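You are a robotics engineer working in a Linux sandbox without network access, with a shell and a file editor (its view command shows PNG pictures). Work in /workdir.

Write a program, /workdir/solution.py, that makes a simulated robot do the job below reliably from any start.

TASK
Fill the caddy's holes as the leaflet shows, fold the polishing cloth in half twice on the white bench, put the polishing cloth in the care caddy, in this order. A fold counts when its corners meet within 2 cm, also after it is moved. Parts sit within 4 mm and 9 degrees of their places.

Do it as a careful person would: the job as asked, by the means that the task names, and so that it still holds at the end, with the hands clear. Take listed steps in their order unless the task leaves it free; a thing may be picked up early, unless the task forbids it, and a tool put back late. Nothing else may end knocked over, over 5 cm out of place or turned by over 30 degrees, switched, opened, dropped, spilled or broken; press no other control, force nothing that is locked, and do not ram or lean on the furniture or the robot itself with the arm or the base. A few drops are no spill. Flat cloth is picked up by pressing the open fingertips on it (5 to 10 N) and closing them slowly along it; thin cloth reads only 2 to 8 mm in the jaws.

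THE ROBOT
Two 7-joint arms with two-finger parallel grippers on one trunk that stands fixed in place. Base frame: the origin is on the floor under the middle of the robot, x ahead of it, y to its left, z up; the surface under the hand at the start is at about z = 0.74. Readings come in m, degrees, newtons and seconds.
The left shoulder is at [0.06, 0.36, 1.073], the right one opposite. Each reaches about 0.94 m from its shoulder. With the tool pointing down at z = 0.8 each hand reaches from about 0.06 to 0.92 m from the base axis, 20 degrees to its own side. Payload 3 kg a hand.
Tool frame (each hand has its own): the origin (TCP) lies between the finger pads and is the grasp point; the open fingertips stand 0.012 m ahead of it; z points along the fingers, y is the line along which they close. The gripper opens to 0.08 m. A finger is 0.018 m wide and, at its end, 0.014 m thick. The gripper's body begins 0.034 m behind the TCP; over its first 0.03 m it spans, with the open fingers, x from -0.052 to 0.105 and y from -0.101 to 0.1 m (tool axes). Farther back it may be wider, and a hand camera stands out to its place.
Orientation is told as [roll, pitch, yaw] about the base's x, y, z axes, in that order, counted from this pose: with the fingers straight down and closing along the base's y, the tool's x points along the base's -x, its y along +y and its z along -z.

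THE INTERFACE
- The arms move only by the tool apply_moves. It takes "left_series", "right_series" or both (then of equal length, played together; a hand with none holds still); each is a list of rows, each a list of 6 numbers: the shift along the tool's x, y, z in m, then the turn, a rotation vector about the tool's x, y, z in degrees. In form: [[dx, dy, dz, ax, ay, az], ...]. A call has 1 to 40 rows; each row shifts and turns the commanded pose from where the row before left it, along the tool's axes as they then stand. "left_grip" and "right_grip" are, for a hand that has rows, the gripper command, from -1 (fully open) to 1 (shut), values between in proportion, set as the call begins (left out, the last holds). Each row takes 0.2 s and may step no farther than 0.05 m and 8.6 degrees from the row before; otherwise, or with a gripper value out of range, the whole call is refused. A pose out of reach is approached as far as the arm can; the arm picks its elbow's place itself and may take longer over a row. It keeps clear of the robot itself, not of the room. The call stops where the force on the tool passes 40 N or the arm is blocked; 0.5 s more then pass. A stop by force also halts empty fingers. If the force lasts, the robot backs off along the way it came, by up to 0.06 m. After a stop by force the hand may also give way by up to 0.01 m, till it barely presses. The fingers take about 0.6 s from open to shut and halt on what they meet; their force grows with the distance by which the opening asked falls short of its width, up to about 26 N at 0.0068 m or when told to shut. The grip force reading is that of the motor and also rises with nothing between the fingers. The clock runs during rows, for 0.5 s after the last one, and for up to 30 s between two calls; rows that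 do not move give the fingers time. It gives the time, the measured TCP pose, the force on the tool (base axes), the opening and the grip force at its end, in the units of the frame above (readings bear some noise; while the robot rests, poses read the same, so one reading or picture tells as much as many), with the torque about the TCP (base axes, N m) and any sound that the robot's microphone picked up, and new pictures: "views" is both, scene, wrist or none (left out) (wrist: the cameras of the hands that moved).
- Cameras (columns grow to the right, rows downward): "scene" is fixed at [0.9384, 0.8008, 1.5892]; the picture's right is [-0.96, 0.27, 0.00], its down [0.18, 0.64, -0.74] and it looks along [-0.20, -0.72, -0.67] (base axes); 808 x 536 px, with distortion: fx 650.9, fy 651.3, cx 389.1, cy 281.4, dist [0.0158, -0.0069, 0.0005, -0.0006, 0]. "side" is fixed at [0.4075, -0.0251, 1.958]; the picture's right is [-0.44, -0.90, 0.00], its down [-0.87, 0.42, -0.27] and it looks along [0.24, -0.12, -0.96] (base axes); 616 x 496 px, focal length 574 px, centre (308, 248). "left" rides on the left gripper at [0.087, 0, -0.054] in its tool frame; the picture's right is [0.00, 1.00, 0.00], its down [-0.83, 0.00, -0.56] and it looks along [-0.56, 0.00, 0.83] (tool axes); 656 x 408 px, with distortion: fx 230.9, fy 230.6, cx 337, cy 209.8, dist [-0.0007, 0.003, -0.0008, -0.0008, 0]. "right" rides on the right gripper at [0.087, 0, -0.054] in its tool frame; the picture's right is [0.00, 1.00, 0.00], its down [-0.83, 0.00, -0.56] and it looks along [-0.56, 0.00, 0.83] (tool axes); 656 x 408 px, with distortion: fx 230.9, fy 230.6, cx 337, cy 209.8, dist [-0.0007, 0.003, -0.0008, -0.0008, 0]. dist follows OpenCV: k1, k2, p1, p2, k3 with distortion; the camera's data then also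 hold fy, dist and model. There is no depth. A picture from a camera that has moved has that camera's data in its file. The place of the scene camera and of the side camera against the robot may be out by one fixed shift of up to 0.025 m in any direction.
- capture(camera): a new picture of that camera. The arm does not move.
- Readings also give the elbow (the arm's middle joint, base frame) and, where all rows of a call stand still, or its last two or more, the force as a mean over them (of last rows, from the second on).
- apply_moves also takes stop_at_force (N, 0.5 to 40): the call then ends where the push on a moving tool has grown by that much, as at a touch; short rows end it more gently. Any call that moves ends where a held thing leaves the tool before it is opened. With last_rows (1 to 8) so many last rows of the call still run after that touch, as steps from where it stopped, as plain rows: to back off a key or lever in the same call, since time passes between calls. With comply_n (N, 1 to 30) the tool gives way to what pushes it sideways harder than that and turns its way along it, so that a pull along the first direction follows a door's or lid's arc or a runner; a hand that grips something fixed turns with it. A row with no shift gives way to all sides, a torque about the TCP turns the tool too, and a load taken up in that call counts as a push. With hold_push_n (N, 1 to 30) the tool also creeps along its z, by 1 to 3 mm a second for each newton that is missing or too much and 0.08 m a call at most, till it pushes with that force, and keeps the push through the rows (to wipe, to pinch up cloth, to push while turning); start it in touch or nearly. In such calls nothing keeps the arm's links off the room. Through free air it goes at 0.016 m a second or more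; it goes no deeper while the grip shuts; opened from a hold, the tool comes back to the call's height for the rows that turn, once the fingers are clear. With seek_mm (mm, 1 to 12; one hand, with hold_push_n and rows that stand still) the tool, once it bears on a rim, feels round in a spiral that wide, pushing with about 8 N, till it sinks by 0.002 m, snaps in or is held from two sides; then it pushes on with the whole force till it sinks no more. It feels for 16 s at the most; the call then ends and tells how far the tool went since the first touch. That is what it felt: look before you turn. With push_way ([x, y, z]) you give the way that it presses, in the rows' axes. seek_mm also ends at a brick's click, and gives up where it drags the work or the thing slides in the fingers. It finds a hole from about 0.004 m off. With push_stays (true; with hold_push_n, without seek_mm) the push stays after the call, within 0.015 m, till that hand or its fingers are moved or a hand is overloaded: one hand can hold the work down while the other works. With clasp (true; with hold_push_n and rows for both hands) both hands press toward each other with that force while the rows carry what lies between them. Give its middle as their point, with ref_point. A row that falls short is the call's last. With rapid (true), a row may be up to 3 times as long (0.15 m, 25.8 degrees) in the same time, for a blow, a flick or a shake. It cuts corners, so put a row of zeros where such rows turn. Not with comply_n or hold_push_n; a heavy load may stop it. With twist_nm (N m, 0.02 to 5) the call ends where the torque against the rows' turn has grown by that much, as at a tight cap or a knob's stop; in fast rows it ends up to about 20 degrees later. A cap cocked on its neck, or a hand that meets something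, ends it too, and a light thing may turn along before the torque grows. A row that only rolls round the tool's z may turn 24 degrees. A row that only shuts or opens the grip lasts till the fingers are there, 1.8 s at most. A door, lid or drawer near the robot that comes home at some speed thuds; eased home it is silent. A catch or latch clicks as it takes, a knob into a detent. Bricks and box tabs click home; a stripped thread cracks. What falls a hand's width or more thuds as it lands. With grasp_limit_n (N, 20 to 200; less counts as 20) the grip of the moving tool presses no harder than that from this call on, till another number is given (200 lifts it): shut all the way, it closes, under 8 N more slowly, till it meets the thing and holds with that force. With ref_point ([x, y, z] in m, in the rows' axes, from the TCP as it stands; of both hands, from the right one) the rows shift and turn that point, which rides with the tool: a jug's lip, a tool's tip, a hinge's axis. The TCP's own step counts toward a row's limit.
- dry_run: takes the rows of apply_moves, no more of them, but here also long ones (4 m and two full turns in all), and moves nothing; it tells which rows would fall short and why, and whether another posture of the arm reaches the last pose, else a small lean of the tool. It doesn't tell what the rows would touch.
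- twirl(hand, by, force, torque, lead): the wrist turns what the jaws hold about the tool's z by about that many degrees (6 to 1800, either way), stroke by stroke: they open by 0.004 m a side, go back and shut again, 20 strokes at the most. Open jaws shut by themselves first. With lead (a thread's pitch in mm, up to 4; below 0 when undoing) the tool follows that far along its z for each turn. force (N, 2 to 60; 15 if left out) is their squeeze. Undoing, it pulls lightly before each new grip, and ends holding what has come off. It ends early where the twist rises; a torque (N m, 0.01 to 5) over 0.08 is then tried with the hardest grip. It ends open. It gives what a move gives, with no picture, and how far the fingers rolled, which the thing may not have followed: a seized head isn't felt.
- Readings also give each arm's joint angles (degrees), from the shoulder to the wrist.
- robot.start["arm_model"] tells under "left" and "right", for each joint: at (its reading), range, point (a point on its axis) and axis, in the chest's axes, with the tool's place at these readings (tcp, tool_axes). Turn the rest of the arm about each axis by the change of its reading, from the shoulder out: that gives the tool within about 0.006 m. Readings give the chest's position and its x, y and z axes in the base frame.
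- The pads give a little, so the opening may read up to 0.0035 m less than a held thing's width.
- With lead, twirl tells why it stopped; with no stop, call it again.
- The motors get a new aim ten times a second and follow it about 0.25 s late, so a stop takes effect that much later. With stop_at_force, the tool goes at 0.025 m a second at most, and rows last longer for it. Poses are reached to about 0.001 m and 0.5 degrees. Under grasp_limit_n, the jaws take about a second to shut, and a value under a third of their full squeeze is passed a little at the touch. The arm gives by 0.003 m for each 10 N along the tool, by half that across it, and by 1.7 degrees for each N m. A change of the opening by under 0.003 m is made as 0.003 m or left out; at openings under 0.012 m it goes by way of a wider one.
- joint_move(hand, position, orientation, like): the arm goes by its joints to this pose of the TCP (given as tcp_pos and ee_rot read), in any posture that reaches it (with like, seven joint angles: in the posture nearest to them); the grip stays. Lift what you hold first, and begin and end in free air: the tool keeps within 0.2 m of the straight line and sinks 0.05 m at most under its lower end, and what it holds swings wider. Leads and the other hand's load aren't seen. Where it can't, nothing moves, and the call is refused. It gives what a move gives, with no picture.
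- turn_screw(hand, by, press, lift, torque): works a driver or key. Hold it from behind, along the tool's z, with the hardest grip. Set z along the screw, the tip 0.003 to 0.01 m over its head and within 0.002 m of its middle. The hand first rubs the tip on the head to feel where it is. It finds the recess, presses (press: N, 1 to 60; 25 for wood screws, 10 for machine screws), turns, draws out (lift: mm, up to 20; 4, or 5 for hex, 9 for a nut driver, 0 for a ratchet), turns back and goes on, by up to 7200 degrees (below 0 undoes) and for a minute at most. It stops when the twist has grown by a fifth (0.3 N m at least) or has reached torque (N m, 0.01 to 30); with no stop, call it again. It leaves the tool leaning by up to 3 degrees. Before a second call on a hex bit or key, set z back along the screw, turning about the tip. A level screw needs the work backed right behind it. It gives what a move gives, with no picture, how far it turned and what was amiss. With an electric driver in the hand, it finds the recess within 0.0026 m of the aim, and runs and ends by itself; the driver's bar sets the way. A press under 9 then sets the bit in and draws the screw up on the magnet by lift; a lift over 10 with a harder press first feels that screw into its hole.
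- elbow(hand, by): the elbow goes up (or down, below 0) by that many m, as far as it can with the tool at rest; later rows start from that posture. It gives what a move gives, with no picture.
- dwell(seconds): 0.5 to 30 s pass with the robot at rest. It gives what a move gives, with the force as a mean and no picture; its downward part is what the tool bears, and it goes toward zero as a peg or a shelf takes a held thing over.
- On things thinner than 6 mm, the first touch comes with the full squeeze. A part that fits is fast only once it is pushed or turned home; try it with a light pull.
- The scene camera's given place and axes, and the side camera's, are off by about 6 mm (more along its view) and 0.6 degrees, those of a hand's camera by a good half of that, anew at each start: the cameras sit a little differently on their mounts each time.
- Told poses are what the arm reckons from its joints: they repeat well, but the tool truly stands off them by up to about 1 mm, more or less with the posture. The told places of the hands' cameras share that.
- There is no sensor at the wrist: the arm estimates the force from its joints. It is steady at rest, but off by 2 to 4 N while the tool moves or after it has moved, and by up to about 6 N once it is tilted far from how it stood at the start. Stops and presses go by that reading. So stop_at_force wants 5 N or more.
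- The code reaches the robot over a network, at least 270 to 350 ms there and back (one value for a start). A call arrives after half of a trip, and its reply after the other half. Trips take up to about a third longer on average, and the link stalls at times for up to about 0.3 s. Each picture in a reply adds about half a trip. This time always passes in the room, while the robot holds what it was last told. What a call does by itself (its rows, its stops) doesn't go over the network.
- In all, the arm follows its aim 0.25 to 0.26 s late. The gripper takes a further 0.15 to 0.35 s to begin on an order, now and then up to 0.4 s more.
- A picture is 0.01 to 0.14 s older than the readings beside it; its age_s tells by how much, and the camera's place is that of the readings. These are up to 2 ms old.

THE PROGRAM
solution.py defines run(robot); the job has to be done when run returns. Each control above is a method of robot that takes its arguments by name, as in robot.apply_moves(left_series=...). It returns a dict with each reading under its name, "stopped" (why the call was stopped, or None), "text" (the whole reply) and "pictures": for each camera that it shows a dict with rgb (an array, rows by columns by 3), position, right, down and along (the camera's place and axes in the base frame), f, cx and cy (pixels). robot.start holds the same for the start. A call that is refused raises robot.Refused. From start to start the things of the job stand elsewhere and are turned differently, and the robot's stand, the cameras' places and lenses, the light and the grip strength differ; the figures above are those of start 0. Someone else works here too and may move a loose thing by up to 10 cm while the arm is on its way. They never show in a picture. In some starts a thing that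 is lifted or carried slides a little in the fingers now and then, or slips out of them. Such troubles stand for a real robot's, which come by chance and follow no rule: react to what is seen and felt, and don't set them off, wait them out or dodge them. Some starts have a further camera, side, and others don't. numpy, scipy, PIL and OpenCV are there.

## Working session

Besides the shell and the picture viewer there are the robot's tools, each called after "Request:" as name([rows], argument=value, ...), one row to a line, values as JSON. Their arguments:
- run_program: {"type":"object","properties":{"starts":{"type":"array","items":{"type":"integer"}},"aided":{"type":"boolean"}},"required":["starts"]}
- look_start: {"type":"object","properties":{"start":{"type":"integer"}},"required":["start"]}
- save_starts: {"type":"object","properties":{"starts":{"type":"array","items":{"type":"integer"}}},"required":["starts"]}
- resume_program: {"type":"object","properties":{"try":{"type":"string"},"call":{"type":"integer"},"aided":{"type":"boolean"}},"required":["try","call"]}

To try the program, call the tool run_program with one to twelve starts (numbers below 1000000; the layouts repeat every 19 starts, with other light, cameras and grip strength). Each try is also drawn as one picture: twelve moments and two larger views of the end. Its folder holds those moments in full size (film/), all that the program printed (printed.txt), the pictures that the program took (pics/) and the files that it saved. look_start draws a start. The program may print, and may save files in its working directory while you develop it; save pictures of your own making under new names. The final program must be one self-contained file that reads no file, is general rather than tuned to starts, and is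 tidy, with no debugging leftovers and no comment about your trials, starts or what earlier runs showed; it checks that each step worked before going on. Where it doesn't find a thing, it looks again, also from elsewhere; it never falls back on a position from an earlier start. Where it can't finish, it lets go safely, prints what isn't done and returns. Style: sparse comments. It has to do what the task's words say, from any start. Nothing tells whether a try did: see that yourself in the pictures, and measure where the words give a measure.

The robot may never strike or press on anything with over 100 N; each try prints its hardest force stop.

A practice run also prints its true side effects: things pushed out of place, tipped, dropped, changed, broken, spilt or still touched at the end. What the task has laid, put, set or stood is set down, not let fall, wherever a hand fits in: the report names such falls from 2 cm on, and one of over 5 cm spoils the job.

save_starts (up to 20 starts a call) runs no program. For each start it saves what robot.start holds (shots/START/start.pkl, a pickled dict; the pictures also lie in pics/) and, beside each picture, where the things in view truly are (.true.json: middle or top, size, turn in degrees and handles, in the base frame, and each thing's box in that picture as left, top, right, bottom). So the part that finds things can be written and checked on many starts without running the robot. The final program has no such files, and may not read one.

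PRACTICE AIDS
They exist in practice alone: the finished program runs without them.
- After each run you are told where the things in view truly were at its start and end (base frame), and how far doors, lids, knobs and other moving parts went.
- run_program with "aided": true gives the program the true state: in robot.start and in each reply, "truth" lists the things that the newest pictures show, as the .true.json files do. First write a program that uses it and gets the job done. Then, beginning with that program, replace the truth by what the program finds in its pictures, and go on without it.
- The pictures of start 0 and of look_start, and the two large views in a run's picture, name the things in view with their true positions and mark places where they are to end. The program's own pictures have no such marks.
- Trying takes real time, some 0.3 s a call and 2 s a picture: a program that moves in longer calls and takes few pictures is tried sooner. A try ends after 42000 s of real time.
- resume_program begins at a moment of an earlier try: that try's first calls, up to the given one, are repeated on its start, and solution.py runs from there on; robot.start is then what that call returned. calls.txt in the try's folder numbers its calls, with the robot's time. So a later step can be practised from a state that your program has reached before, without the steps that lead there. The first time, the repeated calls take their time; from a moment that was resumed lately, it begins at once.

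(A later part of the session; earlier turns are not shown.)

```bash
cd /workdir; for s in 396 397 398 392 395 388 384 394 383 387 393 391; do echo "=== $s"; grep -E '^(#|!!|\{|Trouble|solution|\w*Error)|!!' runs/023_start$s/log.txt | grep -v -E '^# (locate|plan|hover|held \(|held \[[0-9.]*\]|hole|probe|seated|held [^[])' | cut -c1-190; done
```

```text
=== 396
{}
  in oil bottle r [0.5943, -0.2619, 0.8435] [-0.1, 48.3, 105.4] F [0.7, 2.4, -2.2] w 0.0235 105.1 J [24, 27, -2, 121, -59, 58, -38] !! stopped in row 12 (right hand): the force on the tool c
  in marker r [0.5893, -0.2208, 0.8276] [0.1, -11.8, -80.3] F [0.7, 2.1, -0.8] w 0.0177 133.7 J [38, 26, -21, 127, -5, 31, 104] !! stopped in row 12 (right hand): the force on the tool chang
  in brush r [0.5832, -0.1849, 0.8361] [0.2, -11.6, -76.5] F [0.2, 0.3, 0.5] w 0.0145 159.3 J [40, 24, -19, 126, -7, 33, 105] !! stopped in row 12 (right hand): the force on the tool changed
  in red crayon r [0.577, -0.149, 0.7994] [0.0, 35.8, 117.3] F [-0.1, 2.0, -1.7] w 0.0193 192.3 J [31, 32, -2, 119, -53, 45, -44] !! stopped in row 12 (right hand): the force on the tool cha
  in yellow crayon r [0.5723, -0.1122, 0.7995] [0.1, -12.1, -69.3] F [1.0, 1.8, 0.3] w 0.02 223.0 J [59, 35, -30, 121, 10, 31, 94] !! stopped in row 12 (right hand): the force on the tool ch
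## flat [[-2,0],[-2,-1],[-2,0],[-1,-1]]
## flat [[-2,0],[-2,0],[-2,-1],[-1,-2]]
# held [1.8, 1.8]
# twist 45
!! short hoist [([-1.3, 4.0, -3.0], 26), ([-1.0, -1.3, -4.3], 0)]
## hoist [[16,6,22],[-282,15,24],[-282,-5,19],[0,0,21]] 0.913 0.1 D 298
!! short lay [([-1.4, 161.1, 145.5], 19), ([-0.8, 159.6, 142.9], 0)]
!! short lay [([-0.4, 0.0, -47.3], 0), ([0.5, -0.2, -67.2], 0)]
## strip near [[29,-13,-1],[3,-43,-1]] far [[14,-30,-1],[-25,-45,-1]] over [-53,-27] seen [[5,-60],[305,-41],[307,30]] 307
# over [-22.2, -490.0] edge err -0.0
# scooped left 0.0
# scooped right 0.0
## scooped [[343,16,-10],[54,4,-10],[25,-28,-10],[304,1,-10]] 0.777 0.35 D 321
!! crash Traceback (most recent call last):
=== 397
{'TWIST': 0, 'IRON': 0, 'ASIDE': 0.03, 'GAP': 0.011}
  in polish bottle r [0.6645, -0.3347, 0.8583] [-0.1, -0.3, -2.5] F [-0.3, 0.2, 1.9] w 0.0238 73.4 J [1, 27, 1, 116, -1, 37, 6] !! stopped in row 13 (right hand): the force on the tool chang
  in oil bottle r [0.6094, -0.3437, 0.843] [-0.4, -11.9, 27.0] F [-1.1, 2.2, -0.6] w 0.0236 101.3 J [-10, 20, 11, 135, 5, 14, -31] !! stopped in row 12 (right hand): the force on the tool ch
  in marker r [0.5692, -0.3502, 0.8284] [0.1, -12.1, 6.0] F [-1.6, 0.7, 1.6] w 0.018 128.7 J [3, 18, -1, 143, 9, 7, -13] !! stopped in row 13 (right hand): the force on the tool changed by a
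  in brush r [0.5319, -0.3556, 0.8251] [-0.1, -11.8, 5.9] F [-0.5, 0.8, 0.1] w 0.014 157.1 J [8, 15, -4, 149, 18, 4, -20] !! stopped in row 12 (right hand): the force on the tool changed by 
  carry red crayon r [0.6109, -0.1115, 0.8665] [-0.1, 47.9, 121.5] F [0.8, 3.8, 0.1] w 0.0 179.2 J [39, 31, -4, 111, -56, 59, -46] !! stopped in row 3 (right hand): the held thing left the t
!! crash Traceback (most recent call last):
## flat [[0,-1],[0,0],[-1,-1],[2,-1]]
# held [2.1, 2.0]
# twist 0
## hoist [[14,5,20],[-286,7,23],[-283,-6,20],[0,0,23]] 0.913 0.09 D 300
## strip near [[-1,3,-1],[-14,-17,-5]] far [[1,1,-1],[-13,-4,-1]] over [5,18] seen [[-11,-152],[294,-148],[301,4]] 228
# over [19.0, 20.0] edge err 3.9
# scooped left 2.2
# scooped right 2.2
## scooped [[284,19,-9],[0,20,6],[0,-3,18],[269,14,-9]] 0.778 0.49 D 286
!! short lift [([-43.9, 1.3, -25.1], 1), ([-31.0, -0.8, -9.1], 0)]
## lifted 0.000 [[3,2,-1],[-225,2,108],[-225,-20,120],[-12,-4,-1]] 0.889 0.38 D 259
!! short arc [([-197.2, 0.9, 98.5], 1), ([-177.3, 0.0, 115.7], 0)]
## landed [[3,2,-1],[-216,2,107],[-216,-21,120],[-12,-4,-1]] 0.89 0.37 D 251
!! short loose [([-0.7, 0.2, -126.2], 0), ([0.2, -0.3, -111.7], 0)]
## fold2 [[2,2,-1],[-139,-22,1],[-163,-31,2],[-12,-4,-1]] 0.776 0.41 D 168
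!! short square [([-0.3, 0.4, -92.6], 0)]
!! short square [([-99.5, -259.1, -188.8], 29)]
!! short square [([-87.2, -57.6, -38.8], 22)]
## square [[14,6,0],[-127,-18,2],[-151,-27,3],[0,0,0]] 0.776 0.41 D 168
!! short drag [([-50.6, -53.5, 110.3], 8)]
!! short drag [([-50.6, -53.5, 148.8], 8)]
!! short drag [([64.0, -33.6, -3.0], 85)]
!! short drag [([0.3, -0.5, -78.7], 0)]
!! short edge [([0.2, -0.2, -85.3], 0)]
!! short edge [([-97.7, -249.0, -180.1], 28)]
!! short edge [([27.8, -49.1, -45.3], 20)]
!! short edge [([-1.0, 1.1, -76.9], 0)]
!! short edge [([-96.0, -239.4, -173.2], 27)]
!! short edge [([-47.9, -38.0, -40.5], 18)]
## edge -20.0 [[254,70,-1],[113,46,1],[89,37,2],[240,64,-1]] 0.776 0.41 D 168
!! short drag [([8.3, -0.9, 6.8], 4)]
!! short drag [([-4.8, -0.6, -4.9], 5)]
!! short drag [([-2.7, -8.1, -20.5], 5)]
!! short edge [([-0.2, -0.3, -55.5], 0)]
!! short edge [([-94.7, -233.9, -153.7], 27)]
  edge r [0.3927, 0.1307, 0.8241] [5.9, 1.4, 173.8] F [0.2, 2.6, -1.4] w 0.08 357.3 J [82, 34, -26, 114, 16, 41, -127] !! stopped in row 4 (right hand): the force on the tool passed its limi
!! short edge [([0.0, 0.1, -49.5], 0)]
!! short edge [([-90.9, -231.8, -149.5], 27)]
  edge r [0.3968, 0.13, 0.8448] [6.5, 10.7, 147.7] F [-0.4, 2.5, -2.1] w 0.08 363.6 J [91, 35, -35, 112, 13, 46, -97] !! stopped in row 7 (left hand): the force on the tool passed its limit 
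## edge 12.9 [[224,64,-1],[78,44,1],[58,33,3],[209,57,-1]] 0.77 0.41 D 169
!! short edge [([0.1, -0.1, -35.8], 0)]
!! short edge [([-80.1, -228.7, -135.8], 27)]
  edge r [0.4054, 0.1415, 0.8559] [1.2, 9.8, 149.5] F [-2.7, -0.3, -0.3] w 0.08 378.9 J [89, 33, -33, 114, 12, 40, -98] !! stopped in row 7 (right hand): the force on the tool passed its lim
## edge 15.8 [[219,71,-1],[74,50,1],[54,39,3],[205,64,-1]] 0.769 0.41 D 168
# scooped right 3.2
## scooped4 [[214,71,-11],[66,51,-9],[61,34,-8],[199,64,-11]] 0.767 0.4 D 157
## hung [[1,4,77],[13,-11,228],[20,-25,236],[0,0,88]] 1.051 0.07 D 163
## down [[-14,-14,6],[71,5,10],[76,19,13],[0,0,10]] 0.784 0.28 D 96
!! short end [([-0.1, -0.1, -22.8], 0)]
!! short end [([-66.6, -224.0, -122.8], 27)]
## END [-20.0, -18.4] [[-14,-14,6],[68,2,11],[70,17,14],[0,0,10]] 0.783 0.29 D 90
## clock 428.9
=== 398
{'TWIST': 60, 'PULL': -0.025, 'IRON': 0.04, 'OVERHANG': 0.016, 'GAP': 0.006, 'OVERHANG4': 0.015, 'GAP4': 0.004}
  in marker r [0.7474, -0.455, 0.8274] [0.0, -12.1, 7.1] F [0.7, 0.4, 1.8] w 0.0181 127.7 J [-8, 40, 0, 102, 6, 26, -21] !! stopped in row 12 (right hand): the force on the tool changed by a
  in brush r [0.7116, -0.458, 0.825] [-0.3, -11.7, 6.5] F [-0.1, 0.4, 0.6] w 0.0141 155.5 J [-6, 35, -2, 111, 10, 23, -23] !! stopped in row 12 (right hand): the force on the tool changed by
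  in yellow crayon r [0.6376, -0.4633, 0.799] [-0.1, 0.3, -15.4] F [-0.1, -0.2, 0.1] w 0.0196 220.1 J [6, 33, -16, 118, 16, 31, -6] !! stopped in row 13 (right hand): the force on the tool c
## flat [[0,-1],[1,0],[2,-5],[1,0]]
# held [2.2, 2.2]
# twist 35
!! short hoist [([-1.3, 2.5, -2.7], 14), ([0.1, 0.0, -3.5], 0)]
## hoist [[14,5,22],[-287,4,22],[-288,-7,19],[0,0,22]] 0.912 0.11 D 302
!! short lay [([-0.6, 158.5, 144.5], 22), ([0.4, 155.5, 138.6], 0)]
!! short lay [([-0.1, 0.6, -69.4], 0), ([-0.1, -0.7, -82.3], 0)]
## strip near [[7,-42,-1],[1,-49,-1]] far [[11,-55,0],[6,-69,-1]] over [5,11] seen [[-11,-65],[294,-83],[291,30]] 263
# over [15.2, -488.9] edge err 1.1
# scooped left 2.2
# scooped right 0.0
## scooped [[284,-15,-10],[-12,-24,-10],[-17,-31,-10],[279,-23,-10]] 0.78 0.36 D 301
!! crash Traceback (most recent call last):
=== 392
{'TWIST': 60, 'PULL': -0.025, 'IRON': 0.04, 'OVERHANG': 0.016, 'GAP': 0.006, 'OVERHANG4': 0.015, 'GAP4': 0.004}
  in polish bottle r [0.5758, -0.2199, 0.8585] [-0.1, -0.1, 0.2] F [0.0, 0.4, 0.6] w 0.0235 73.3 J [0, 18, 14, 130, -9, 32, 21] !! stopped in row 12 (right hand): the force on the tool chang
  in oil bottle r [0.5737, -0.2736, 0.8434] [0.2, 11.8, -95.4] F [1.2, 0.6, 0.6] w 0.024 100.7 J [4, 18, 5, 134, 23, 27, 84] !! stopped in row 12 (right hand): the force on the tool changed 
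  in marker r [0.5725, -0.3171, 0.8277] [-0.1, -12.0, 90.1] F [1.0, -0.1, 0.5] w 0.0181 130.2 J [4, 20, 0, 134, 26, 28, -109] !! stopped in row 12 (right hand): the force on the tool changed
  in brush r [0.5711, -0.3514, 0.8708] [-0.1, 12.1, -94.0] F [-0.2, 0.4, 0.5] w 0.0149 158.5 J [16, 14, -16, 134, 29, 35, 70] !! stopped in row 4 (right hand): the force on the tool changed 
  in brush r [0.5714, -0.354, 0.8432] [-0.1, 12.2, -94.1] F [0.6, 0.3, 1.2] w 0.0149 164.3 J [14, 18, -14, 134, 32, 32, 66] !! stopped in row 13 (right hand): the force on the tool changed b
  in red crayon r [0.5697, -0.3871, 0.7993] [-0.1, 35.9, -78.4] F [1.0, -0.6, 1.5] w 0.0192 196.5 J [2, 31, -15, 121, 50, 58, 29] !! stopped in row 12 (right hand): the force on the tool cha
  in yellow crayon r [0.5693, -0.4256, 0.7988] [0.0, 0.0, 67.6] F [0.3, 0.4, 0.5] w 0.0198 229.2 J [9, 25, -14, 134, 15, 23, -86] !! stopped in row 12 (right hand): the force on the tool cha
## flat [[-2,1],[-1,0],[-1,0],[1,1]]
# held [2.0, 1.9]
# twist 60
## hoist [[16,4,32],[-282,-5,21],[-289,-14,19],[0,0,25]] 0.913 0.12 D 306
## strip near [[1,2,-1],[-13,-18,-6]] far [[1,0,-1],[-15,-4,-1]] over [6,20] seen [[-14,-156],[299,-145],[302,8]] 117
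# over [21.0, 20.0] edge err 1.7
# scooped left 2.0
# scooped right 2.2
## scooped [[280,17,-10],[0,16,13],[0,-6,19],[264,14,-10]] 0.775 0.5 D 282
!! short lift [([-68.1, 0.4, -52.7], 0), ([-66.8, 0.1, -50.9], 0)]
## lifted -0.025 [[4,1,-1],[-247,-1,90],[-247,-23,95],[-12,-3,-1]] 0.844 0.44 D 270
  arc l [0.3437, 0.1008, 0.8339] [-0.2, 0.1, -90.0] F [-0.3, 1.5, -1.9] w 0.002 331.9 J [-114, -27, 150, 126, -155, -33, 107] !! stopped in row 1 (left hand): the arm was blocked (arm near t
  arc r [0.3457, -0.0179, 0.8357] [0.0, -9.7, 90.2] F [0.5, -0.6, -0.8] w 0.0022 331.9 J [68, 30, -30, 121, -138, -33, 96] !! stopped in row 1 (left hand): the arm was blocked (arm near the 
## landed [[4,1,-1],[-247,-1,90],[-247,-23,96],[-12,-3,-1]] 0.844 0.44 D 270
  loose l [0.345, 0.1012, 0.8339] [-0.2, 0.1, -90.0] F [0.4, 0.7, -1.0] w 0.03 335.0 J [-114, -27, 150, 126, -155, -33, 107] !! stopped in row 2 (left hand): the arm was blocked (arm near th
  loose r [0.3468, -0.0177, 0.8355] [0.0, -9.7, 90.2] F [-0.1, -0.4, -0.2] w 0.0302 335.0 J [67, 30, -30, 121, -138, -33, 96] !! stopped in row 2 (left hand): the arm was blocked (arm near t
  loose l [0.3445, 0.1008, 0.834] [-0.2, 0.1, -90.0] F [1.3, 1.1, -0.5] w 0.03 335.9 J [-114, -27, 150, 126, -155, -33, 107] !! stopped in row 1 (left hand): the arm was blocked (arm near th
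  loose r [0.3464, -0.0174, 0.8357] [0.0, -9.8, 90.2] F [0.6, -0.8, 0.3] w 0.0302 335.9 J [68, 30, -30, 121, -138, -33, 96] !! stopped in row 1 (left hand): the arm was blocked (arm near the
## fold2 [[6,-1,-1],[-297,10,-2],[-300,-15,-23],[-10,-4,-1]] 0.753 0.53 D 307
!! short square [([0.0, 0.0, -126.0], 0)]
!! short square [([-140.3, -339.3, -204.6], 27)]
!! short square [([-160.3, -75.2, -107.9], 28)]
!! short square [([0.1, 0.2, -100.9], 0)]
!! short square [([-135.1, -322.9, -193.9], 26)]
!! short square [([-79.3, -77.3, -106.8], 28)]
## square [[16,3,0],[-287,14,-1],[-290,-11,-22],[0,0,0]] 0.753 0.53 D 307
!! short drag [([-79.5, -82.9, 37.6], 8)]
!! short drag [([-74.5, -77.4, 70.1], 8)]
!! short drag [([28.9, -51.7, -2.0], 83)]
!! short drag [([0.1, -0.1, -80.0], 0)]
!! short edge [([-0.6, 0.5, -90.5], 1)]
!! short edge [([-132.3, -312.7, -186.4], 25)]
!! short edge [([-0.8, -71.7, -123.5], 28)]
!! short edge [([-1.1, 0.2, -83.2], 0)]
!! short edge [([-125.8, -295.7, -172.2], 24)]
!! short edge [([-62.2, -61.4, -122.3], 28)]
## edge 14.6 [[285,66,-1],[-18,77,-2],[-21,52,-23],[269,63,-1]] 0.753 0.53 D 307
!! short to scoop [([60.6, -41.0, -20.3], 25)]
# scooped right 2.4
## scooped4 [[278,66,-9],[-22,76,5],[-26,38,-11],[262,63,-9]] 0.774 0.52 D 305
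!! short hang [([-66.5, 0.2, -237.5], 21)]
## hung [[16,4,0],[-269,10,64],[-270,-27,55],[0,0,0]] 0.829 0.48 D 293
!! short carry [([-97.5, 427.5, -102.8], 89)]
!! short tray [([-54.3, 64.5, 90.6], 45)]
## down [[5,16,0],[17,-151,129],[-18,-165,108],[0,0,0]] 0.875 0.38 D 212
!! short loose [([-2.1, -33.8, -1.2], 1)]
!! short loose [([-0.7, -1.4, -122.6], 0)]
!! short end [([0.1, 0.2, -69.1], 1)]
!! short end [([-123.3, -285.8, -165.1], 23)]
!! short end [([-72.6, 126.6, -104.0], 53)]
!! short end [([-0.2, -0.1, -61.9], 0)]
!! short end [([-121.1, -278.0, -159.4], 23)]
!! short end [([-65.3, -43.1, -104.2], 52)]
## END [12.6, 177.1] [[5,16,0],[60,-219,27],[6,-182,50],[0,0,0]] 0.797 0.42 D 243
!! short end [([-0.6, -1.1, -89.3], 1)]
!! short end [([-98.0, 250.9, -166.0], 19)]
## clock 405.9
=== 395
{'TWIST': 60, 'IRON': 0.015, 'LAND': 0.012, 'ASIDE': 0.03, 'OVERHANG4': 0.015}
  in polish bottle r [0.6463, -0.1008, 0.8581] [0.1, -0.1, 28.9] F [-1.4, 1.3, 1.4] w 0.0232 73.4 J [21, 32, 3, 107, -2, 41, -4] !! stopped in row 12 (right hand): the force on the tool chan
  in oil bottle r [0.6459, -0.1548, 0.8429] [0.1, -12.1, 74.2] F [-2.4, 1.1, 2.4] w 0.024 102.2 J [10, 30, 8, 116, 13, 28, -68] !! stopped in row 12 (right hand): the force on the tool chang
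  in marker r [0.6443, -0.1966, 0.8289] [0.1, -11.9, 90.6] F [-0.7, 0.1, 3.1] w 0.0176 130.0 J [16, 30, -2, 116, 23, 34, -96] !! stopped in row 12 (right hand): the force on the tool changed
  in brush r [0.643, -0.2313, 0.8247] [0.1, -12.1, 87.5] F [0.1, 0.3, 2.2] w 0.014 164.0 J [26, 31, -15, 117, 35, 35, -103] !! stopped in row 13 (right hand): the force on the tool changed b
  in red crayon r [0.6446, -0.2697, 0.7984] [0.1, 36.0, -76.3] F [-0.6, 2.3, 0.8] w 0.02 197.7 J [33, 45, -37, 106, 68, 70, 34] !! stopped in row 12 (right hand): the force on the tool chang
  in yellow crayon r [0.6432, -0.3054, 0.7986] [0.0, -11.8, 80.4] F [-1.0, 1.5, -0.2] w 0.02 229.9 J [25, 34, -21, 118, 43, 34, -109] !! stopped in row 12 (right hand): the force on the tool
## flat [[1,-2],[-2,-1],[-2,-1],[-1,-2]]
# held [2.0, 2.0]
# twist 60
## hoist [[15,6,31],[-286,-1,25],[-290,-13,21],[0,0,24]] 0.915 0.12 D 306
## strip near [[0,4,-1],[-12,-14,-6]] far [[2,2,-1],[-13,-1,-1]] over [9,21] seen [[-10,-151],[298,-143],[301,7]] 190
# over [21.0, 22.0] edge err 1.3
# scooped left 2.0
# scooped right 2.4
## scooped [[281,21,-11],[-1,19,10],[-1,-1,19],[266,18,-11]] 0.777 0.49 D 284
## lifted 0.000 [[4,3,-1],[-188,2,140],[-188,-18,148],[-11,0,-1]] 0.896 0.35 D 244
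## landed [[-1,6,3],[-25,0,20],[-25,-19,28],[-15,2,-1]] 0.779 0.25 D 43
!! short loose [([-1.1, 1.4, -2.5], 0), ([-2.6, -1.2, -5.7], 1)]
## fold2 [[0,7,-1],[-9,7,1],[2,-14,2],[-15,2,-1]] 0.762 0.27 D 24
## square [[15,5,0],[6,5,2],[17,-16,3],[0,0,0]] 0.762 0.27 D 24
## edge 9.0 [[-2,50,-1],[-4,41,1],[16,42,2],[-1,34,-1]] 0.758 0.27 D 20
## edge 14.3 [[-8,49,-2],[-10,40,1],[10,42,2],[-7,33,-1]] 0.758 0.27 D 20
# scooped right 3.2
## scooped4 [[-4,49,6],[-2,40,13],[5,43,-2],[-5,32,1]] 0.765 0.26 D 18
## hung [[-2,16,307],[9,7,312],[10,10,294],[0,0,303]] 1.053 0.09 D 19
## down [[15,3,23],[7,-7,32],[4,-17,21],[0,0,22]] 0.779 0.21 D 23
## END [0.8, 9.1] [[16,1,6],[12,0,8],[10,-18,10],[0,0,6]] 0.774 0.23 D 21
## clock 438.4
=== 388
{'SPAN': 0.122, 'PULL': -0.025, 'LEAN': 8, 'LAND': 0.006, 'ASIDE': 0.015, 'OVERHANG4': 0.021, 'ROLL': 24}
  down polish bottle r [0.7842, 0.0597, 0.8528] [0.1, 23.8, -175.0] F [-4.1, -0.5, -0.5] w 0.0234 61.1 J [21, 62, 16, 62, -37, 40, -134] !! stopped in row 1 (right hand): the force on the to
< truncated lines 199-314 >
...19, 134, -9, 31, 117] !! stopped in row 12 (right hand): the force on the tool chang
  in red crayon r [0.5657, -0.2904, 0.7986] [-0.1, 36.0, 82.7] F [2.0, -2.1, 2.3] w 0.0199 186.6 J [21, 30, -5, 122, -40, 52, -35] !! stopped in row 12 (right hand): the force on the tool ch
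  in yellow crayon r [0.5701, -0.2525, 0.7992] [0.0, -11.9, -83.3] F [0.2, -0.7, 3.2] w 0.0193 216.4 J [38, 27, -23, 131, -3, 26, 104] !! stopped in row 13 (right hand): the force on the too
## flat [[-1,1],[-2,-2],[4,1],[1,1]]
# held [2.2, 2.0]
# twist 30
!! short hoist [([-1.5, 0.0, -4.9], 0), ([0.3, 0.3, -3.0], 0)]
## hoist [[16,5,24],[-281,5,25],[-282,-14,20],[0,0,21]] 0.913 0.13 D 299
## strip near [[1,2,-2],[-12,-18,-8]] far [[2,0,-1],[-13,-5,-1]] over [13,26] seen [[-15,-140],[299,-144],[302,8]] 115
# over [25.0, 28.0] edge err -0.0
# scooped left 2.0
# scooped right 2.2
## scooped [[277,21,-9],[-2,15,19],[-2,-7,27],[263,15,-9]] 0.777 0.49 D 283
## lifted 0.000 [[1,0,-1],[-189,-4,146],[-189,-26,154],[-14,-5,-1]] 0.896 0.34 D 247
## landed [[0,0,5],[-28,-3,28],[-28,-25,36],[-14,-5,0]] 0.778 0.26 D 49
## fold2 [[3,0,-1],[-1,-2,0],[4,-22,1],[-12,-5,-1]] 0.763 0.27 D 23
## square [[15,5,0],[11,3,1],[16,-17,2],[0,0,0]] 0.763 0.27 D 23
## edge 16.0 [[-15,33,-3],[-13,29,1],[4,33,1],[-10,18,-2]] 0.76 0.27 D 21
# scooped right 3.6
## scooped4 [[-8,34,11],[-5,29,13],[0,33,0],[-4,18,3]] 0.764 0.27 D 18
## hung [[0,16,312],[4,11,313],[5,15,299],[0,0,304]] 1.054 0.1 D 18
## down [[-15,1,34],[-11,6,34],[-17,4,22],[0,0,26]] 0.786 0.18 D 18
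## END [-28.0, -3.0] [[-16,-5,6],[-18,1,6],[-21,16,8],[0,0,6]] 0.783 0.2 D 26
## clock 401.7
=== 393
{'TWIST': 30, 'SPAN': 0.11, 'LEAN': 13, 'IRON': 0, 'LAND': 0.012, 'ASIDE': 0.045, 'OVERHANG': 0.02}
  in polish bottle r [0.7365, -0.1463, 0.8596] [0.0, 24.0, 142.6] F [-1.5, -1.6, 1.0] w 0.0234 69.4 J [11, 40, 11, 97, -45, 39, -90] !! stopped in row 12 (right hand): the force on the tool 
# no reach right -24
# no reach right -36
# no reach right -24
  in oil bottle r [0.7358, -0.202, 0.8431] [0.2, 12.0, -71.7] F [-1.1, 0.1, -0.5] w 0.023 102.0 J [14, 42, -3, 90, 19, 50, 71] !! stopped in row 12 (right hand): the force on the tool change
  in marker r [0.7339, -0.2438, 0.828] [0.2, -12.2, 84.8] F [1.5, 2.1, 1.6] w 0.0182 129.5 J [-8, 42, 18, 97, 0, 40, -80] !! stopped in row 12 (right hand): the force on the tool changed by 
  in brush r [0.7319, -0.2803, 0.8251] [-0.2, 11.7, -88.2] F [0.2, 0.1, 0.6] w 0.0141 157.9 J [13, 41, -10, 96, 26, 45, 76] !! stopped in row 13 (right hand): the force on the tool changed b
  in red crayon r [0.7299, -0.3158, 0.7993] [-0.6, 36.1, -81.6] F [0.7, 2.0, 1.4] w 0.0198 191.3 J [-2, 49, -2, 87, 43, 62, 50] !! stopped in row 12 (right hand): the force on the tool chang
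  in yellow crayon r [0.7283, -0.3533, 0.799] [0.1, -11.9, 75.6] F [-0.8, -0.2, 1.5] w 0.0192 222.9 J [-16, 43, 16, 101, 1, 35, -81] !! stopped in row 12 (right hand): the force on the tool 
## flat [[-1,-1],[-1,-1],[-1,0],[1,0]]
# held [1.9, 1.9]
# twist 30
!! short hoist [([-0.9, -2.5, -5.0], 0), ([-0.5, -1.7, -4.7], 0)]
## hoist [[16,5,23],[-282,9,23],[-281,-7,19],[0,0,21]] 0.913 0.12 D 298
## strip near [[0,3,-1],[-13,-16,-6]] far [[1,1,-1],[-15,-3,-1]] over [11,24] seen [[-12,-153],[299,-142],[302,9]] 177
# over [23.0, 18.0] edge err 0.9
# scooped left 1.9
# scooped right 2.2
## scooped [[278,22,-10],[0,17,16],[0,-4,25],[263,18,-10]] 0.776 0.49 D 281
## lifted 0.000 [[1,0,-1],[-188,-3,144],[-188,-24,152],[-14,-5,-1]] 0.895 0.34 D 244
## landed [[5,0,-1],[-26,-2,27],[-26,-23,36],[-10,-4,-2]] 0.778 0.26 D 53
## fold2 [[6,-1,-1],[2,-3,1],[6,-22,0],[-10,-5,-1]] 0.761 0.27 D 23
## square [[16,4,0],[12,2,2],[16,-17,1],[0,0,0]] 0.761 0.27 D 23
## edge 17.0 [[-19,33,-4],[-17,29,0],[1,34,0],[-14,18,-3]] 0.76 0.27 D 22
# scooped right 3.2
## scooped4 [[-9,34,14],[-6,30,16],[0,36,3],[-5,18,7]] 0.77 0.26 D 19
## hung [[-2,16,316],[3,11,316],[2,18,301],[0,0,309]] 1.057 0.1 D 20
## down [[17,1,38],[9,-3,39],[16,-3,24],[0,0,32]] 0.78 0.22 D 18
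## END [-18.8, 5.9] [[17,5,6],[13,-3,7],[16,-20,8],[0,0,6]] 0.769 0.24 D 26
## clock 403.5
=== 391
{'TWIST': 0, 'IRON': 0, 'ASIDE': 0.03, 'GAP': 0.011}
  carry polish bottle r [0.6495, -0.037, 0.8856] [0.3, -0.1, 23.9] F [0.7, 2.2, 1.2] w 0.0 63.8 J [22, 34, 8, 98, -6, 48, 8] !! stopped in row 3 (right hand): the held thing left the tool; t
  in polish bottle r [0.4629, -0.3408, 0.8585] [0.0, 0.1, -12.2] F [0.4, -0.1, 2.4] w 0.0239 107.0 J [10, 1, -8, 156, 0, 23, 15] !! stopped in row 13 (right hand): the force on the tool chan
  in oil bottle r [0.4914, -0.2916, 0.8437] [0.0, -11.5, -95.8] F [0.3, -1.2, 0.8] w 0.0228 134.7 J [-101, -21, 118, 147, 18, 29, 98] !! stopped in row 12 (right hand): the force on the tool
  in marker r [0.5102, -0.2563, 0.8282] [-0.2, 12.0, 58.2] F [1.1, -0.5, 1.2] w 0.0182 161.9 J [-114, -24, 132, 138, 18, 36, -54] !! stopped in row 13 (right hand): the force on the tool cha
  in brush r [0.5275, -0.2236, 0.8698] [0.1, 12.1, 60.9] F [0.7, -0.2, 1.3] w 0.0148 185.3 J [-108, -22, 127, 133, 14, 43, -52] !! stopped in row 4 (right hand): the force on the tool change
  in brush r [0.5287, -0.2237, 0.8696] [-0.3, 11.8, 60.9] F [-0.2, 0.2, 1.2] w 0.0148 189.2 J [-107, -22, 127, 133, 14, 43, -52] !! stopped in row 4 (right hand): the force on the tool chang
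  in brush r [0.5267, -0.2274, 0.8698] [-0.3, 11.8, 61.4] F [0.0, -0.3, 2.3] w 0.0146 192.8 J [-107, -22, 126, 134, 14, 42, -53] !! stopped in row 4 (right hand): the force on the tool chang
  in brush r [0.5253, -0.2232, 0.8696] [-0.1, 12.0, 61.0] F [0.3, 0.8, 0.6] w 0.0146 196.5 J [-106, -22, 126, 134, 15, 43, -52] !! stopped in row 4 (right hand): the force on the tool change
  in brush r [0.5301, -0.2258, 0.8695] [-0.1, 12.0, 61.4] F [-0.1, -0.8, 1.2] w 0.0146 200.3 J [-107, -23, 126, 133, 15, 43, -54] !! stopped in row 5 (right hand): the force on the tool chan
  in brush r [0.5262, -0.221, 0.8696] [0.4, 11.9, 61.1] F [0.5, -0.3, 1.4] w 0.0146 204.2 J [-106, -23, 126, 133, 16, 44, -53] !! stopped in row 4 (right hand): the force on the tool changed
  in brush r [0.5286, -0.2278, 0.8695] [-0.1, 12.0, 61.5] F [0.2, -0.8, 2.5] w 0.0146 208.0 J [-106, -23, 125, 133, 16, 43, -54] !! stopped in row 4 (right hand): the force on the tool chang
  in brush r [0.5318, -0.2233, 0.8688] [0.0, 12.0, 61.0] F [-0.5, -0.7, 3.0] w 0.0146 211.9 J [-106, -24, 125, 132, 17, 44, -54] !! stopped in row 4 (right hand): the force on the tool chang
  in brush r [0.5234, -0.2255, 0.8692] [0.2, 12.0, 61.1] F [-0.2, -0.1, 2.4] w 0.0146 215.9 J [-105, -23, 124, 134, 16, 43, -54] !! stopped in row 4 (right hand): the force on the tool chang
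  in brush r [0.5299, -0.221, 0.8687] [-0.3, 12.1, 61.5] F [0.2, 1.2, 3.2] w 0.0146 219.8 J [-105, -24, 125, 133, 17, 44, -54] !! stopped in row 5 (right hand): the force on the tool changed
  in brush r [0.5258, -0.229, 0.8693] [0.1, 12.2, 61.1] F [1.1, 0.0, 0.6] w 0.0146 223.8 J [-104, -23, 124, 134, 17, 44, -54] !! stopped in row 5 (right hand): the force on the tool changed 
  in brush r [0.523, -0.2223, 0.8693] [0.2, 11.8, 61.0] F [0.4, -0.3, 1.5] w 0.0146 227.8 J [-104, -23, 123, 134, 17, 44, -54] !! stopped in row 5 (right hand): the force on the tool changed
  in brush r [0.5325, -0.2271, 0.8688] [0.1, 12.3, 61.0] F [-0.1, 0.5, 1.5] w 0.0146 232.0 J [-105, -25, 124, 132, 18, 44, -55] !! stopped in row 5 (right hand): the force on the tool change
  in brush r [0.5275, -0.2248, 0.8687] [-0.1, 12.1, 61.1] F [0.0, 0.4, 3.5] w 0.0146 241.6 J [-104, -24, 123, 133, 18, 44, -55] !! stopped in row 5 (right hand): the force on the tool change
  in brush r [0.528, -0.2222, 0.8684] [0.4, 11.9, 61.2] F [1.4, 0.5, 2.3] w 0.0146 245.2 J [-104, -25, 124, 133, 19, 44, -55] !! stopped in row 4 (right hand): the force on the tool changed 
  in brush r [0.5271, -0.2275, 0.8685] [0.0, 12.1, 61.1] F [0.2, 0.5, 1.1] w 0.0146 249.1 J [-103, -24, 123, 134, 18, 44, -56] !! stopped in row 4 (right hand): the force on the tool changed
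  in brush r [0.5245, -0.2234, 0.8685] [0.0, 12.1, 61.1] F [-0.2, -0.5, 0.9] w 0.0146 252.8 J [-103, -24, 122, 134, 18, 44, -55] !! stopped in row 4 (right hand): the force on the tool chang
  in brush r [0.5296, -0.2259, 0.8681] [0.0, 12.1, 61.1] F [0.8, 0.2, 1.9] w 0.0146 256.7 J [-104, -25, 123, 133, 19, 44, -56] !! stopped in row 4 (right hand): the force on the tool changed
  in brush r [0.5264, -0.2211, 0.868] [0.0, 12.0, 61.1] F [1.1, -0.5, 1.7] w 0.0146 260.6 J [-102, -25, 122, 133, 19, 44, -56] !! stopped in row 4 (right hand): the force on the tool changed
  in brush r [0.5282, -0.2274, 0.8681] [-0.1, 12.0, 61.1] F [0.9, -0.2, 3.3] w 0.0145 264.4 J [-103, -25, 122, 133, 19, 44, -56] !! stopped in row 4 (right hand): the force on the tool chang
  in brush r [0.5308, -0.2239, 0.8674] [-0.1, 12.1, 61.1] F [-0.1, -0.8, 0.7] w 0.0145 268.2 J [-103, -26, 122, 132, 20, 44, -56] !! stopped in row 4 (right hand): the force on the tool chan
  in brush r [0.5242, -0.2264, 0.8678] [-0.1, 11.9, 61.1] F [-0.5, -0.7, 1.7] w 0.0145 272.2 J [-102, -25, 121, 134, 20, 44, -56] !! stopped in row 4 (right hand): the force on the tool chan
  in brush r [0.5297, -0.2198, 0.8672] [-0.1, 11.9, 61.1] F [0.7, -0.9, 1.9] w 0.0145 276.1 J [-102, -26, 122, 132, 21, 44, -56] !! stopped in row 4 (right hand): the force on the tool chang
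  in brush r [0.5248, -0.2292, 0.8675] [-0.1, 12.0, 61.1] F [-0.2, -1.4, 1.3] w 0.0145 280.2 J [-102, -25, 121, 134, 20, 44, -57] !! stopped in row 4 (right hand): the force on the tool chan
  in brush r [0.523, -0.2223, 0.8673] [0.0, 12.0, 61.1] F [0.5, -0.3, 2.1] w 0.0145 284.1 J [-101, -26, 121, 134, 20, 44, -56] !! stopped in row 4 (right hand): the force on the tool changed
  in brush r [0.5318, -0.2274, 0.8672] [-0.1, 12.0, 61.1] F [1.2, -0.2, 2.3] w 0.0144 288.0 J [-102, -27, 121, 132, 21, 44, -58] !! stopped in row 4 (right hand): the force on the tool chang
  in brush r [0.527, -0.2247, 0.8671] [-0.1, 12.0, 61.1] F [-0.3, 0.0, 2.5] w 0.0144 297.6 J [-101, -26, 121, 133, 21, 44, -57] !! stopped in row 5 (right hand): the force on the tool change
  in brush r [0.5286, -0.2238, 0.8669] [0.3, 12.3, 61.2] F [1.4, -0.1, 1.8] w 0.0144 301.2 J [-102, -27, 121, 132, 22, 45, -58] !! stopped in row 4 (right hand): the force on the tool change
  in brush r [0.5258, -0.2276, 0.8667] [0.2, 11.8, 61.2] F [1.1, 1.7, 2.2] w 0.0144 304.9 J [-101, -26, 120, 134, 22, 44, -58] !! stopped in row 4 (right hand): the force on the tool changed
  in brush r [0.5257, -0.2232, 0.8667] [0.3, 11.8, 61.2] F [0.6, -1.5, 2.3] w 0.0144 308.6 J [-101, -27, 120, 133, 22, 44, -58] !! stopped in row 4 (right hand): the force on the tool change
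  in brush r [0.5294, -0.2264, 0.8669] [0.1, 11.7, 61.1] F [0.4, 0.3, 1.3] w 0.0144 312.5 J [-101, -27, 121, 133, 22, 44, -58] !! stopped in row 4 (right hand): the force on the tool changed
  in brush r [0.5261, -0.221, 0.8661] [0.2, 11.7, 61.1] F [0.7, -1.1, 1.6] w 0.0144 316.4 J [-100, -27, 120, 133, 23, 44, -58] !! stopped in row 4 (right hand): the force on the tool changed
  in brush r [0.5285, -0.2286, 0.8664] [0.3, 12.1, 61.0] F [-0.2, -0.9, 2.0] w 0.0143 320.3 J [-101, -27, 120, 133, 23, 45, -59] !! stopped in row 4 (right hand): the force on the tool chang
  in brush r [0.5307, -0.2236, 0.8662] [0.1, 12.1, 61.2] F [1.1, -0.2, 1.8] w 0.0143 324.3 J [-101, -28, 120, 132, 23, 45, -59] !! stopped in row 5 (right hand): the force on the tool change
  in brush r [0.5235, -0.2269, 0.8657] [0.0, 11.7, 61.1] F [1.4, -0.6, 3.2] w 0.0143 328.1 J [-100, -27, 119, 134, 23, 44, -59] !! stopped in row 4 (right hand): the force on the tool change
  in brush r [0.5299, -0.221, 0.8655] [-0.4, 12.2, 61.0] F [1.3, 0.2, 1.5] w 0.0143 332.2 J [-100, -28, 120, 132, 23, 45, -58] !! stopped in row 4 (right hand): the force on the tool changed
  in brush r [0.5253, -0.2291, 0.8655] [0.1, 12.1, 61.1] F [0.2, 1.2, 3.3] w 0.0143 336.1 J [-100, -28, 119, 134, 23, 44, -59] !! stopped in row 5 (right hand): the force on the tool changed
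  in brush r [0.523, -0.2218, 0.8653] [-0.2, 11.9, 61.1] F [0.9, -0.3, 1.0] w 0.0142 340.1 J [-99, -28, 119, 134, 24, 44, -58] !! stopped in row 5 (right hand): the force on the tool changed
  in brush r [0.5311, -0.2273, 0.8654] [0.3, 12.2, 61.2] F [0.5, 0.1, 1.4] w 0.0142 344.1 J [-101, -29, 120, 132, 24, 46, -60] !! stopped in row 4 (right hand): the force on the tool changed
!! crash Traceback (most recent call last):
## flat [[-1,0],[-1,-1],[0,-1],[1,0]]
# held [2.3, 2.2]
# twist 0
## hoist [[14,6,20],[-287,8,24],[-283,-4,20],[0,0,22]] 0.914 0.1 D 301
## strip near [[0,3,-1],[-13,-18,-6]] far [[0,0,-1],[-14,-6,-1]] over [9,22] seen [[-9,-153],[299,-145],[303,8]] 173
# over [21.0, 22.0] edge err 1.6
# scooped left 1.9
# scooped right 2.8
## scooped [[288,19,-9],[-2,18,2],[-1,-6,17],[274,13,-9]] 0.767 0.51 D 291
!! short lift [([-65.6, -0.2, -75.6], 0), ([-66.8, -0.9, -84.1], 0)]
## lifted 0.000 [[5,3,-1],[-274,5,54],[-273,-19,70],[-9,-3,-1]] 0.811 0.48 D 288
!! short arc [([-235.9, 3.7, 56.1], 0), ([-247.9, 2.8, 42.3], 1)]
## landed [[5,3,-1],[-258,4,62],[-258,-20,77],[-9,-3,-1]] 0.819 0.46 D 275
!! short loose [([-0.9, 0.3, -111.2], 0), ([-1.0, -3.0, -121.1], 0)]
## fold2 [[3,4,-1],[-298,-1,0],[-300,-18,-26],[-11,-3,-1]] 0.754 0.52 D 305
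!! short square [([-195.1, -80.2, -136.5], 30)]
!! short square [([-104.1, -83.0, -134.2], 30)]
## square [[14,7,0],[-287,2,1],[-289,-15,-25],[0,0,0]] 0.754 0.52 D 305
!! short drag [([-116.3, -86.3, 14.8], 10)]
!! short drag [([-109.8, -81.8, 49.3], 10)]
!! short drag [([-8.3, -73.7, -0.8], 88)]
!! short drag [([-0.5, -1.2, -77.9], 0)]
!! short edge [([-41.9, -94.6, -139.9], 30)]
!! short edge [([-94.6, -76.7, -138.7], 30)]
## edge 20.1 [[280,53,-1],[-21,48,0],[-23,31,-26],[266,46,-1]] 0.754 0.52 D 305
!! short to scoop [([14.5, -41.3, -20.9], 14)]
!! short low [([-7.5, -27.9, 72.1], 9)]
!! short scoop [([-14.0, -15.9, 5.4], 4)]
!! short scoop [([-5.7, -13.9, 6.5], 4)]
!! short scoop [([2.7, -12.5, 8.6], 3)]
!! short scoop [([7.3, -10.6, 8.6], 3)]
# scooped right 0.0
## scooped4 [[268,63,-18],[-33,58,-17],[-35,41,-43],[254,56,-18]] 0.754 0.52 D 305
!! short hang [([-83.7, -1.8, -286.1], 27)]
## hung [[14,7,0],[-287,2,1],[-289,-15,-25],[0,0,0]] 0.754 0.52 D 305
!! short carry [([-163.9, 190.3, -40.7], 38)]
!! short tray [([-86.4, 311.2, 118.4], 37)]
## down [[14,7,0],[-287,2,1],[-289,-15,-25],[0,0,0]] 0.754 0.52 D 305
!! short loose [([-0.8, -1.0, -122.1], 1)]
!! short end [([-112.3, 255.1, -70.5], 38)]
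!! short end [([-122.0, -33.8, -139.7], 178)]
!! short end [([-160.9, -53.6, -139.6], 116)]
!! short end [([-158.8, 240.9, -138.1], 114)]
!! short end [([-156.5, 196.3, -136.4], 29)]
!! short end [([-192.3, 132.8, -143.8], 59)]
!! short end [([-42.7, -215.3, -143.6], 56)]
!! short end [([18.5, -167.0, -63.2], 43)]
## END [-310.7, -291.8] [[14,7,0],[-287,2,1],[-289,-15,-25],[0,0,0]] 0.754 0.52 D 305
!! short end [([-0.9, -0.9, -46.0], 1)]
!! short end [([4.0, 393.5, -138.8], 53)]
## clock 520.2
```

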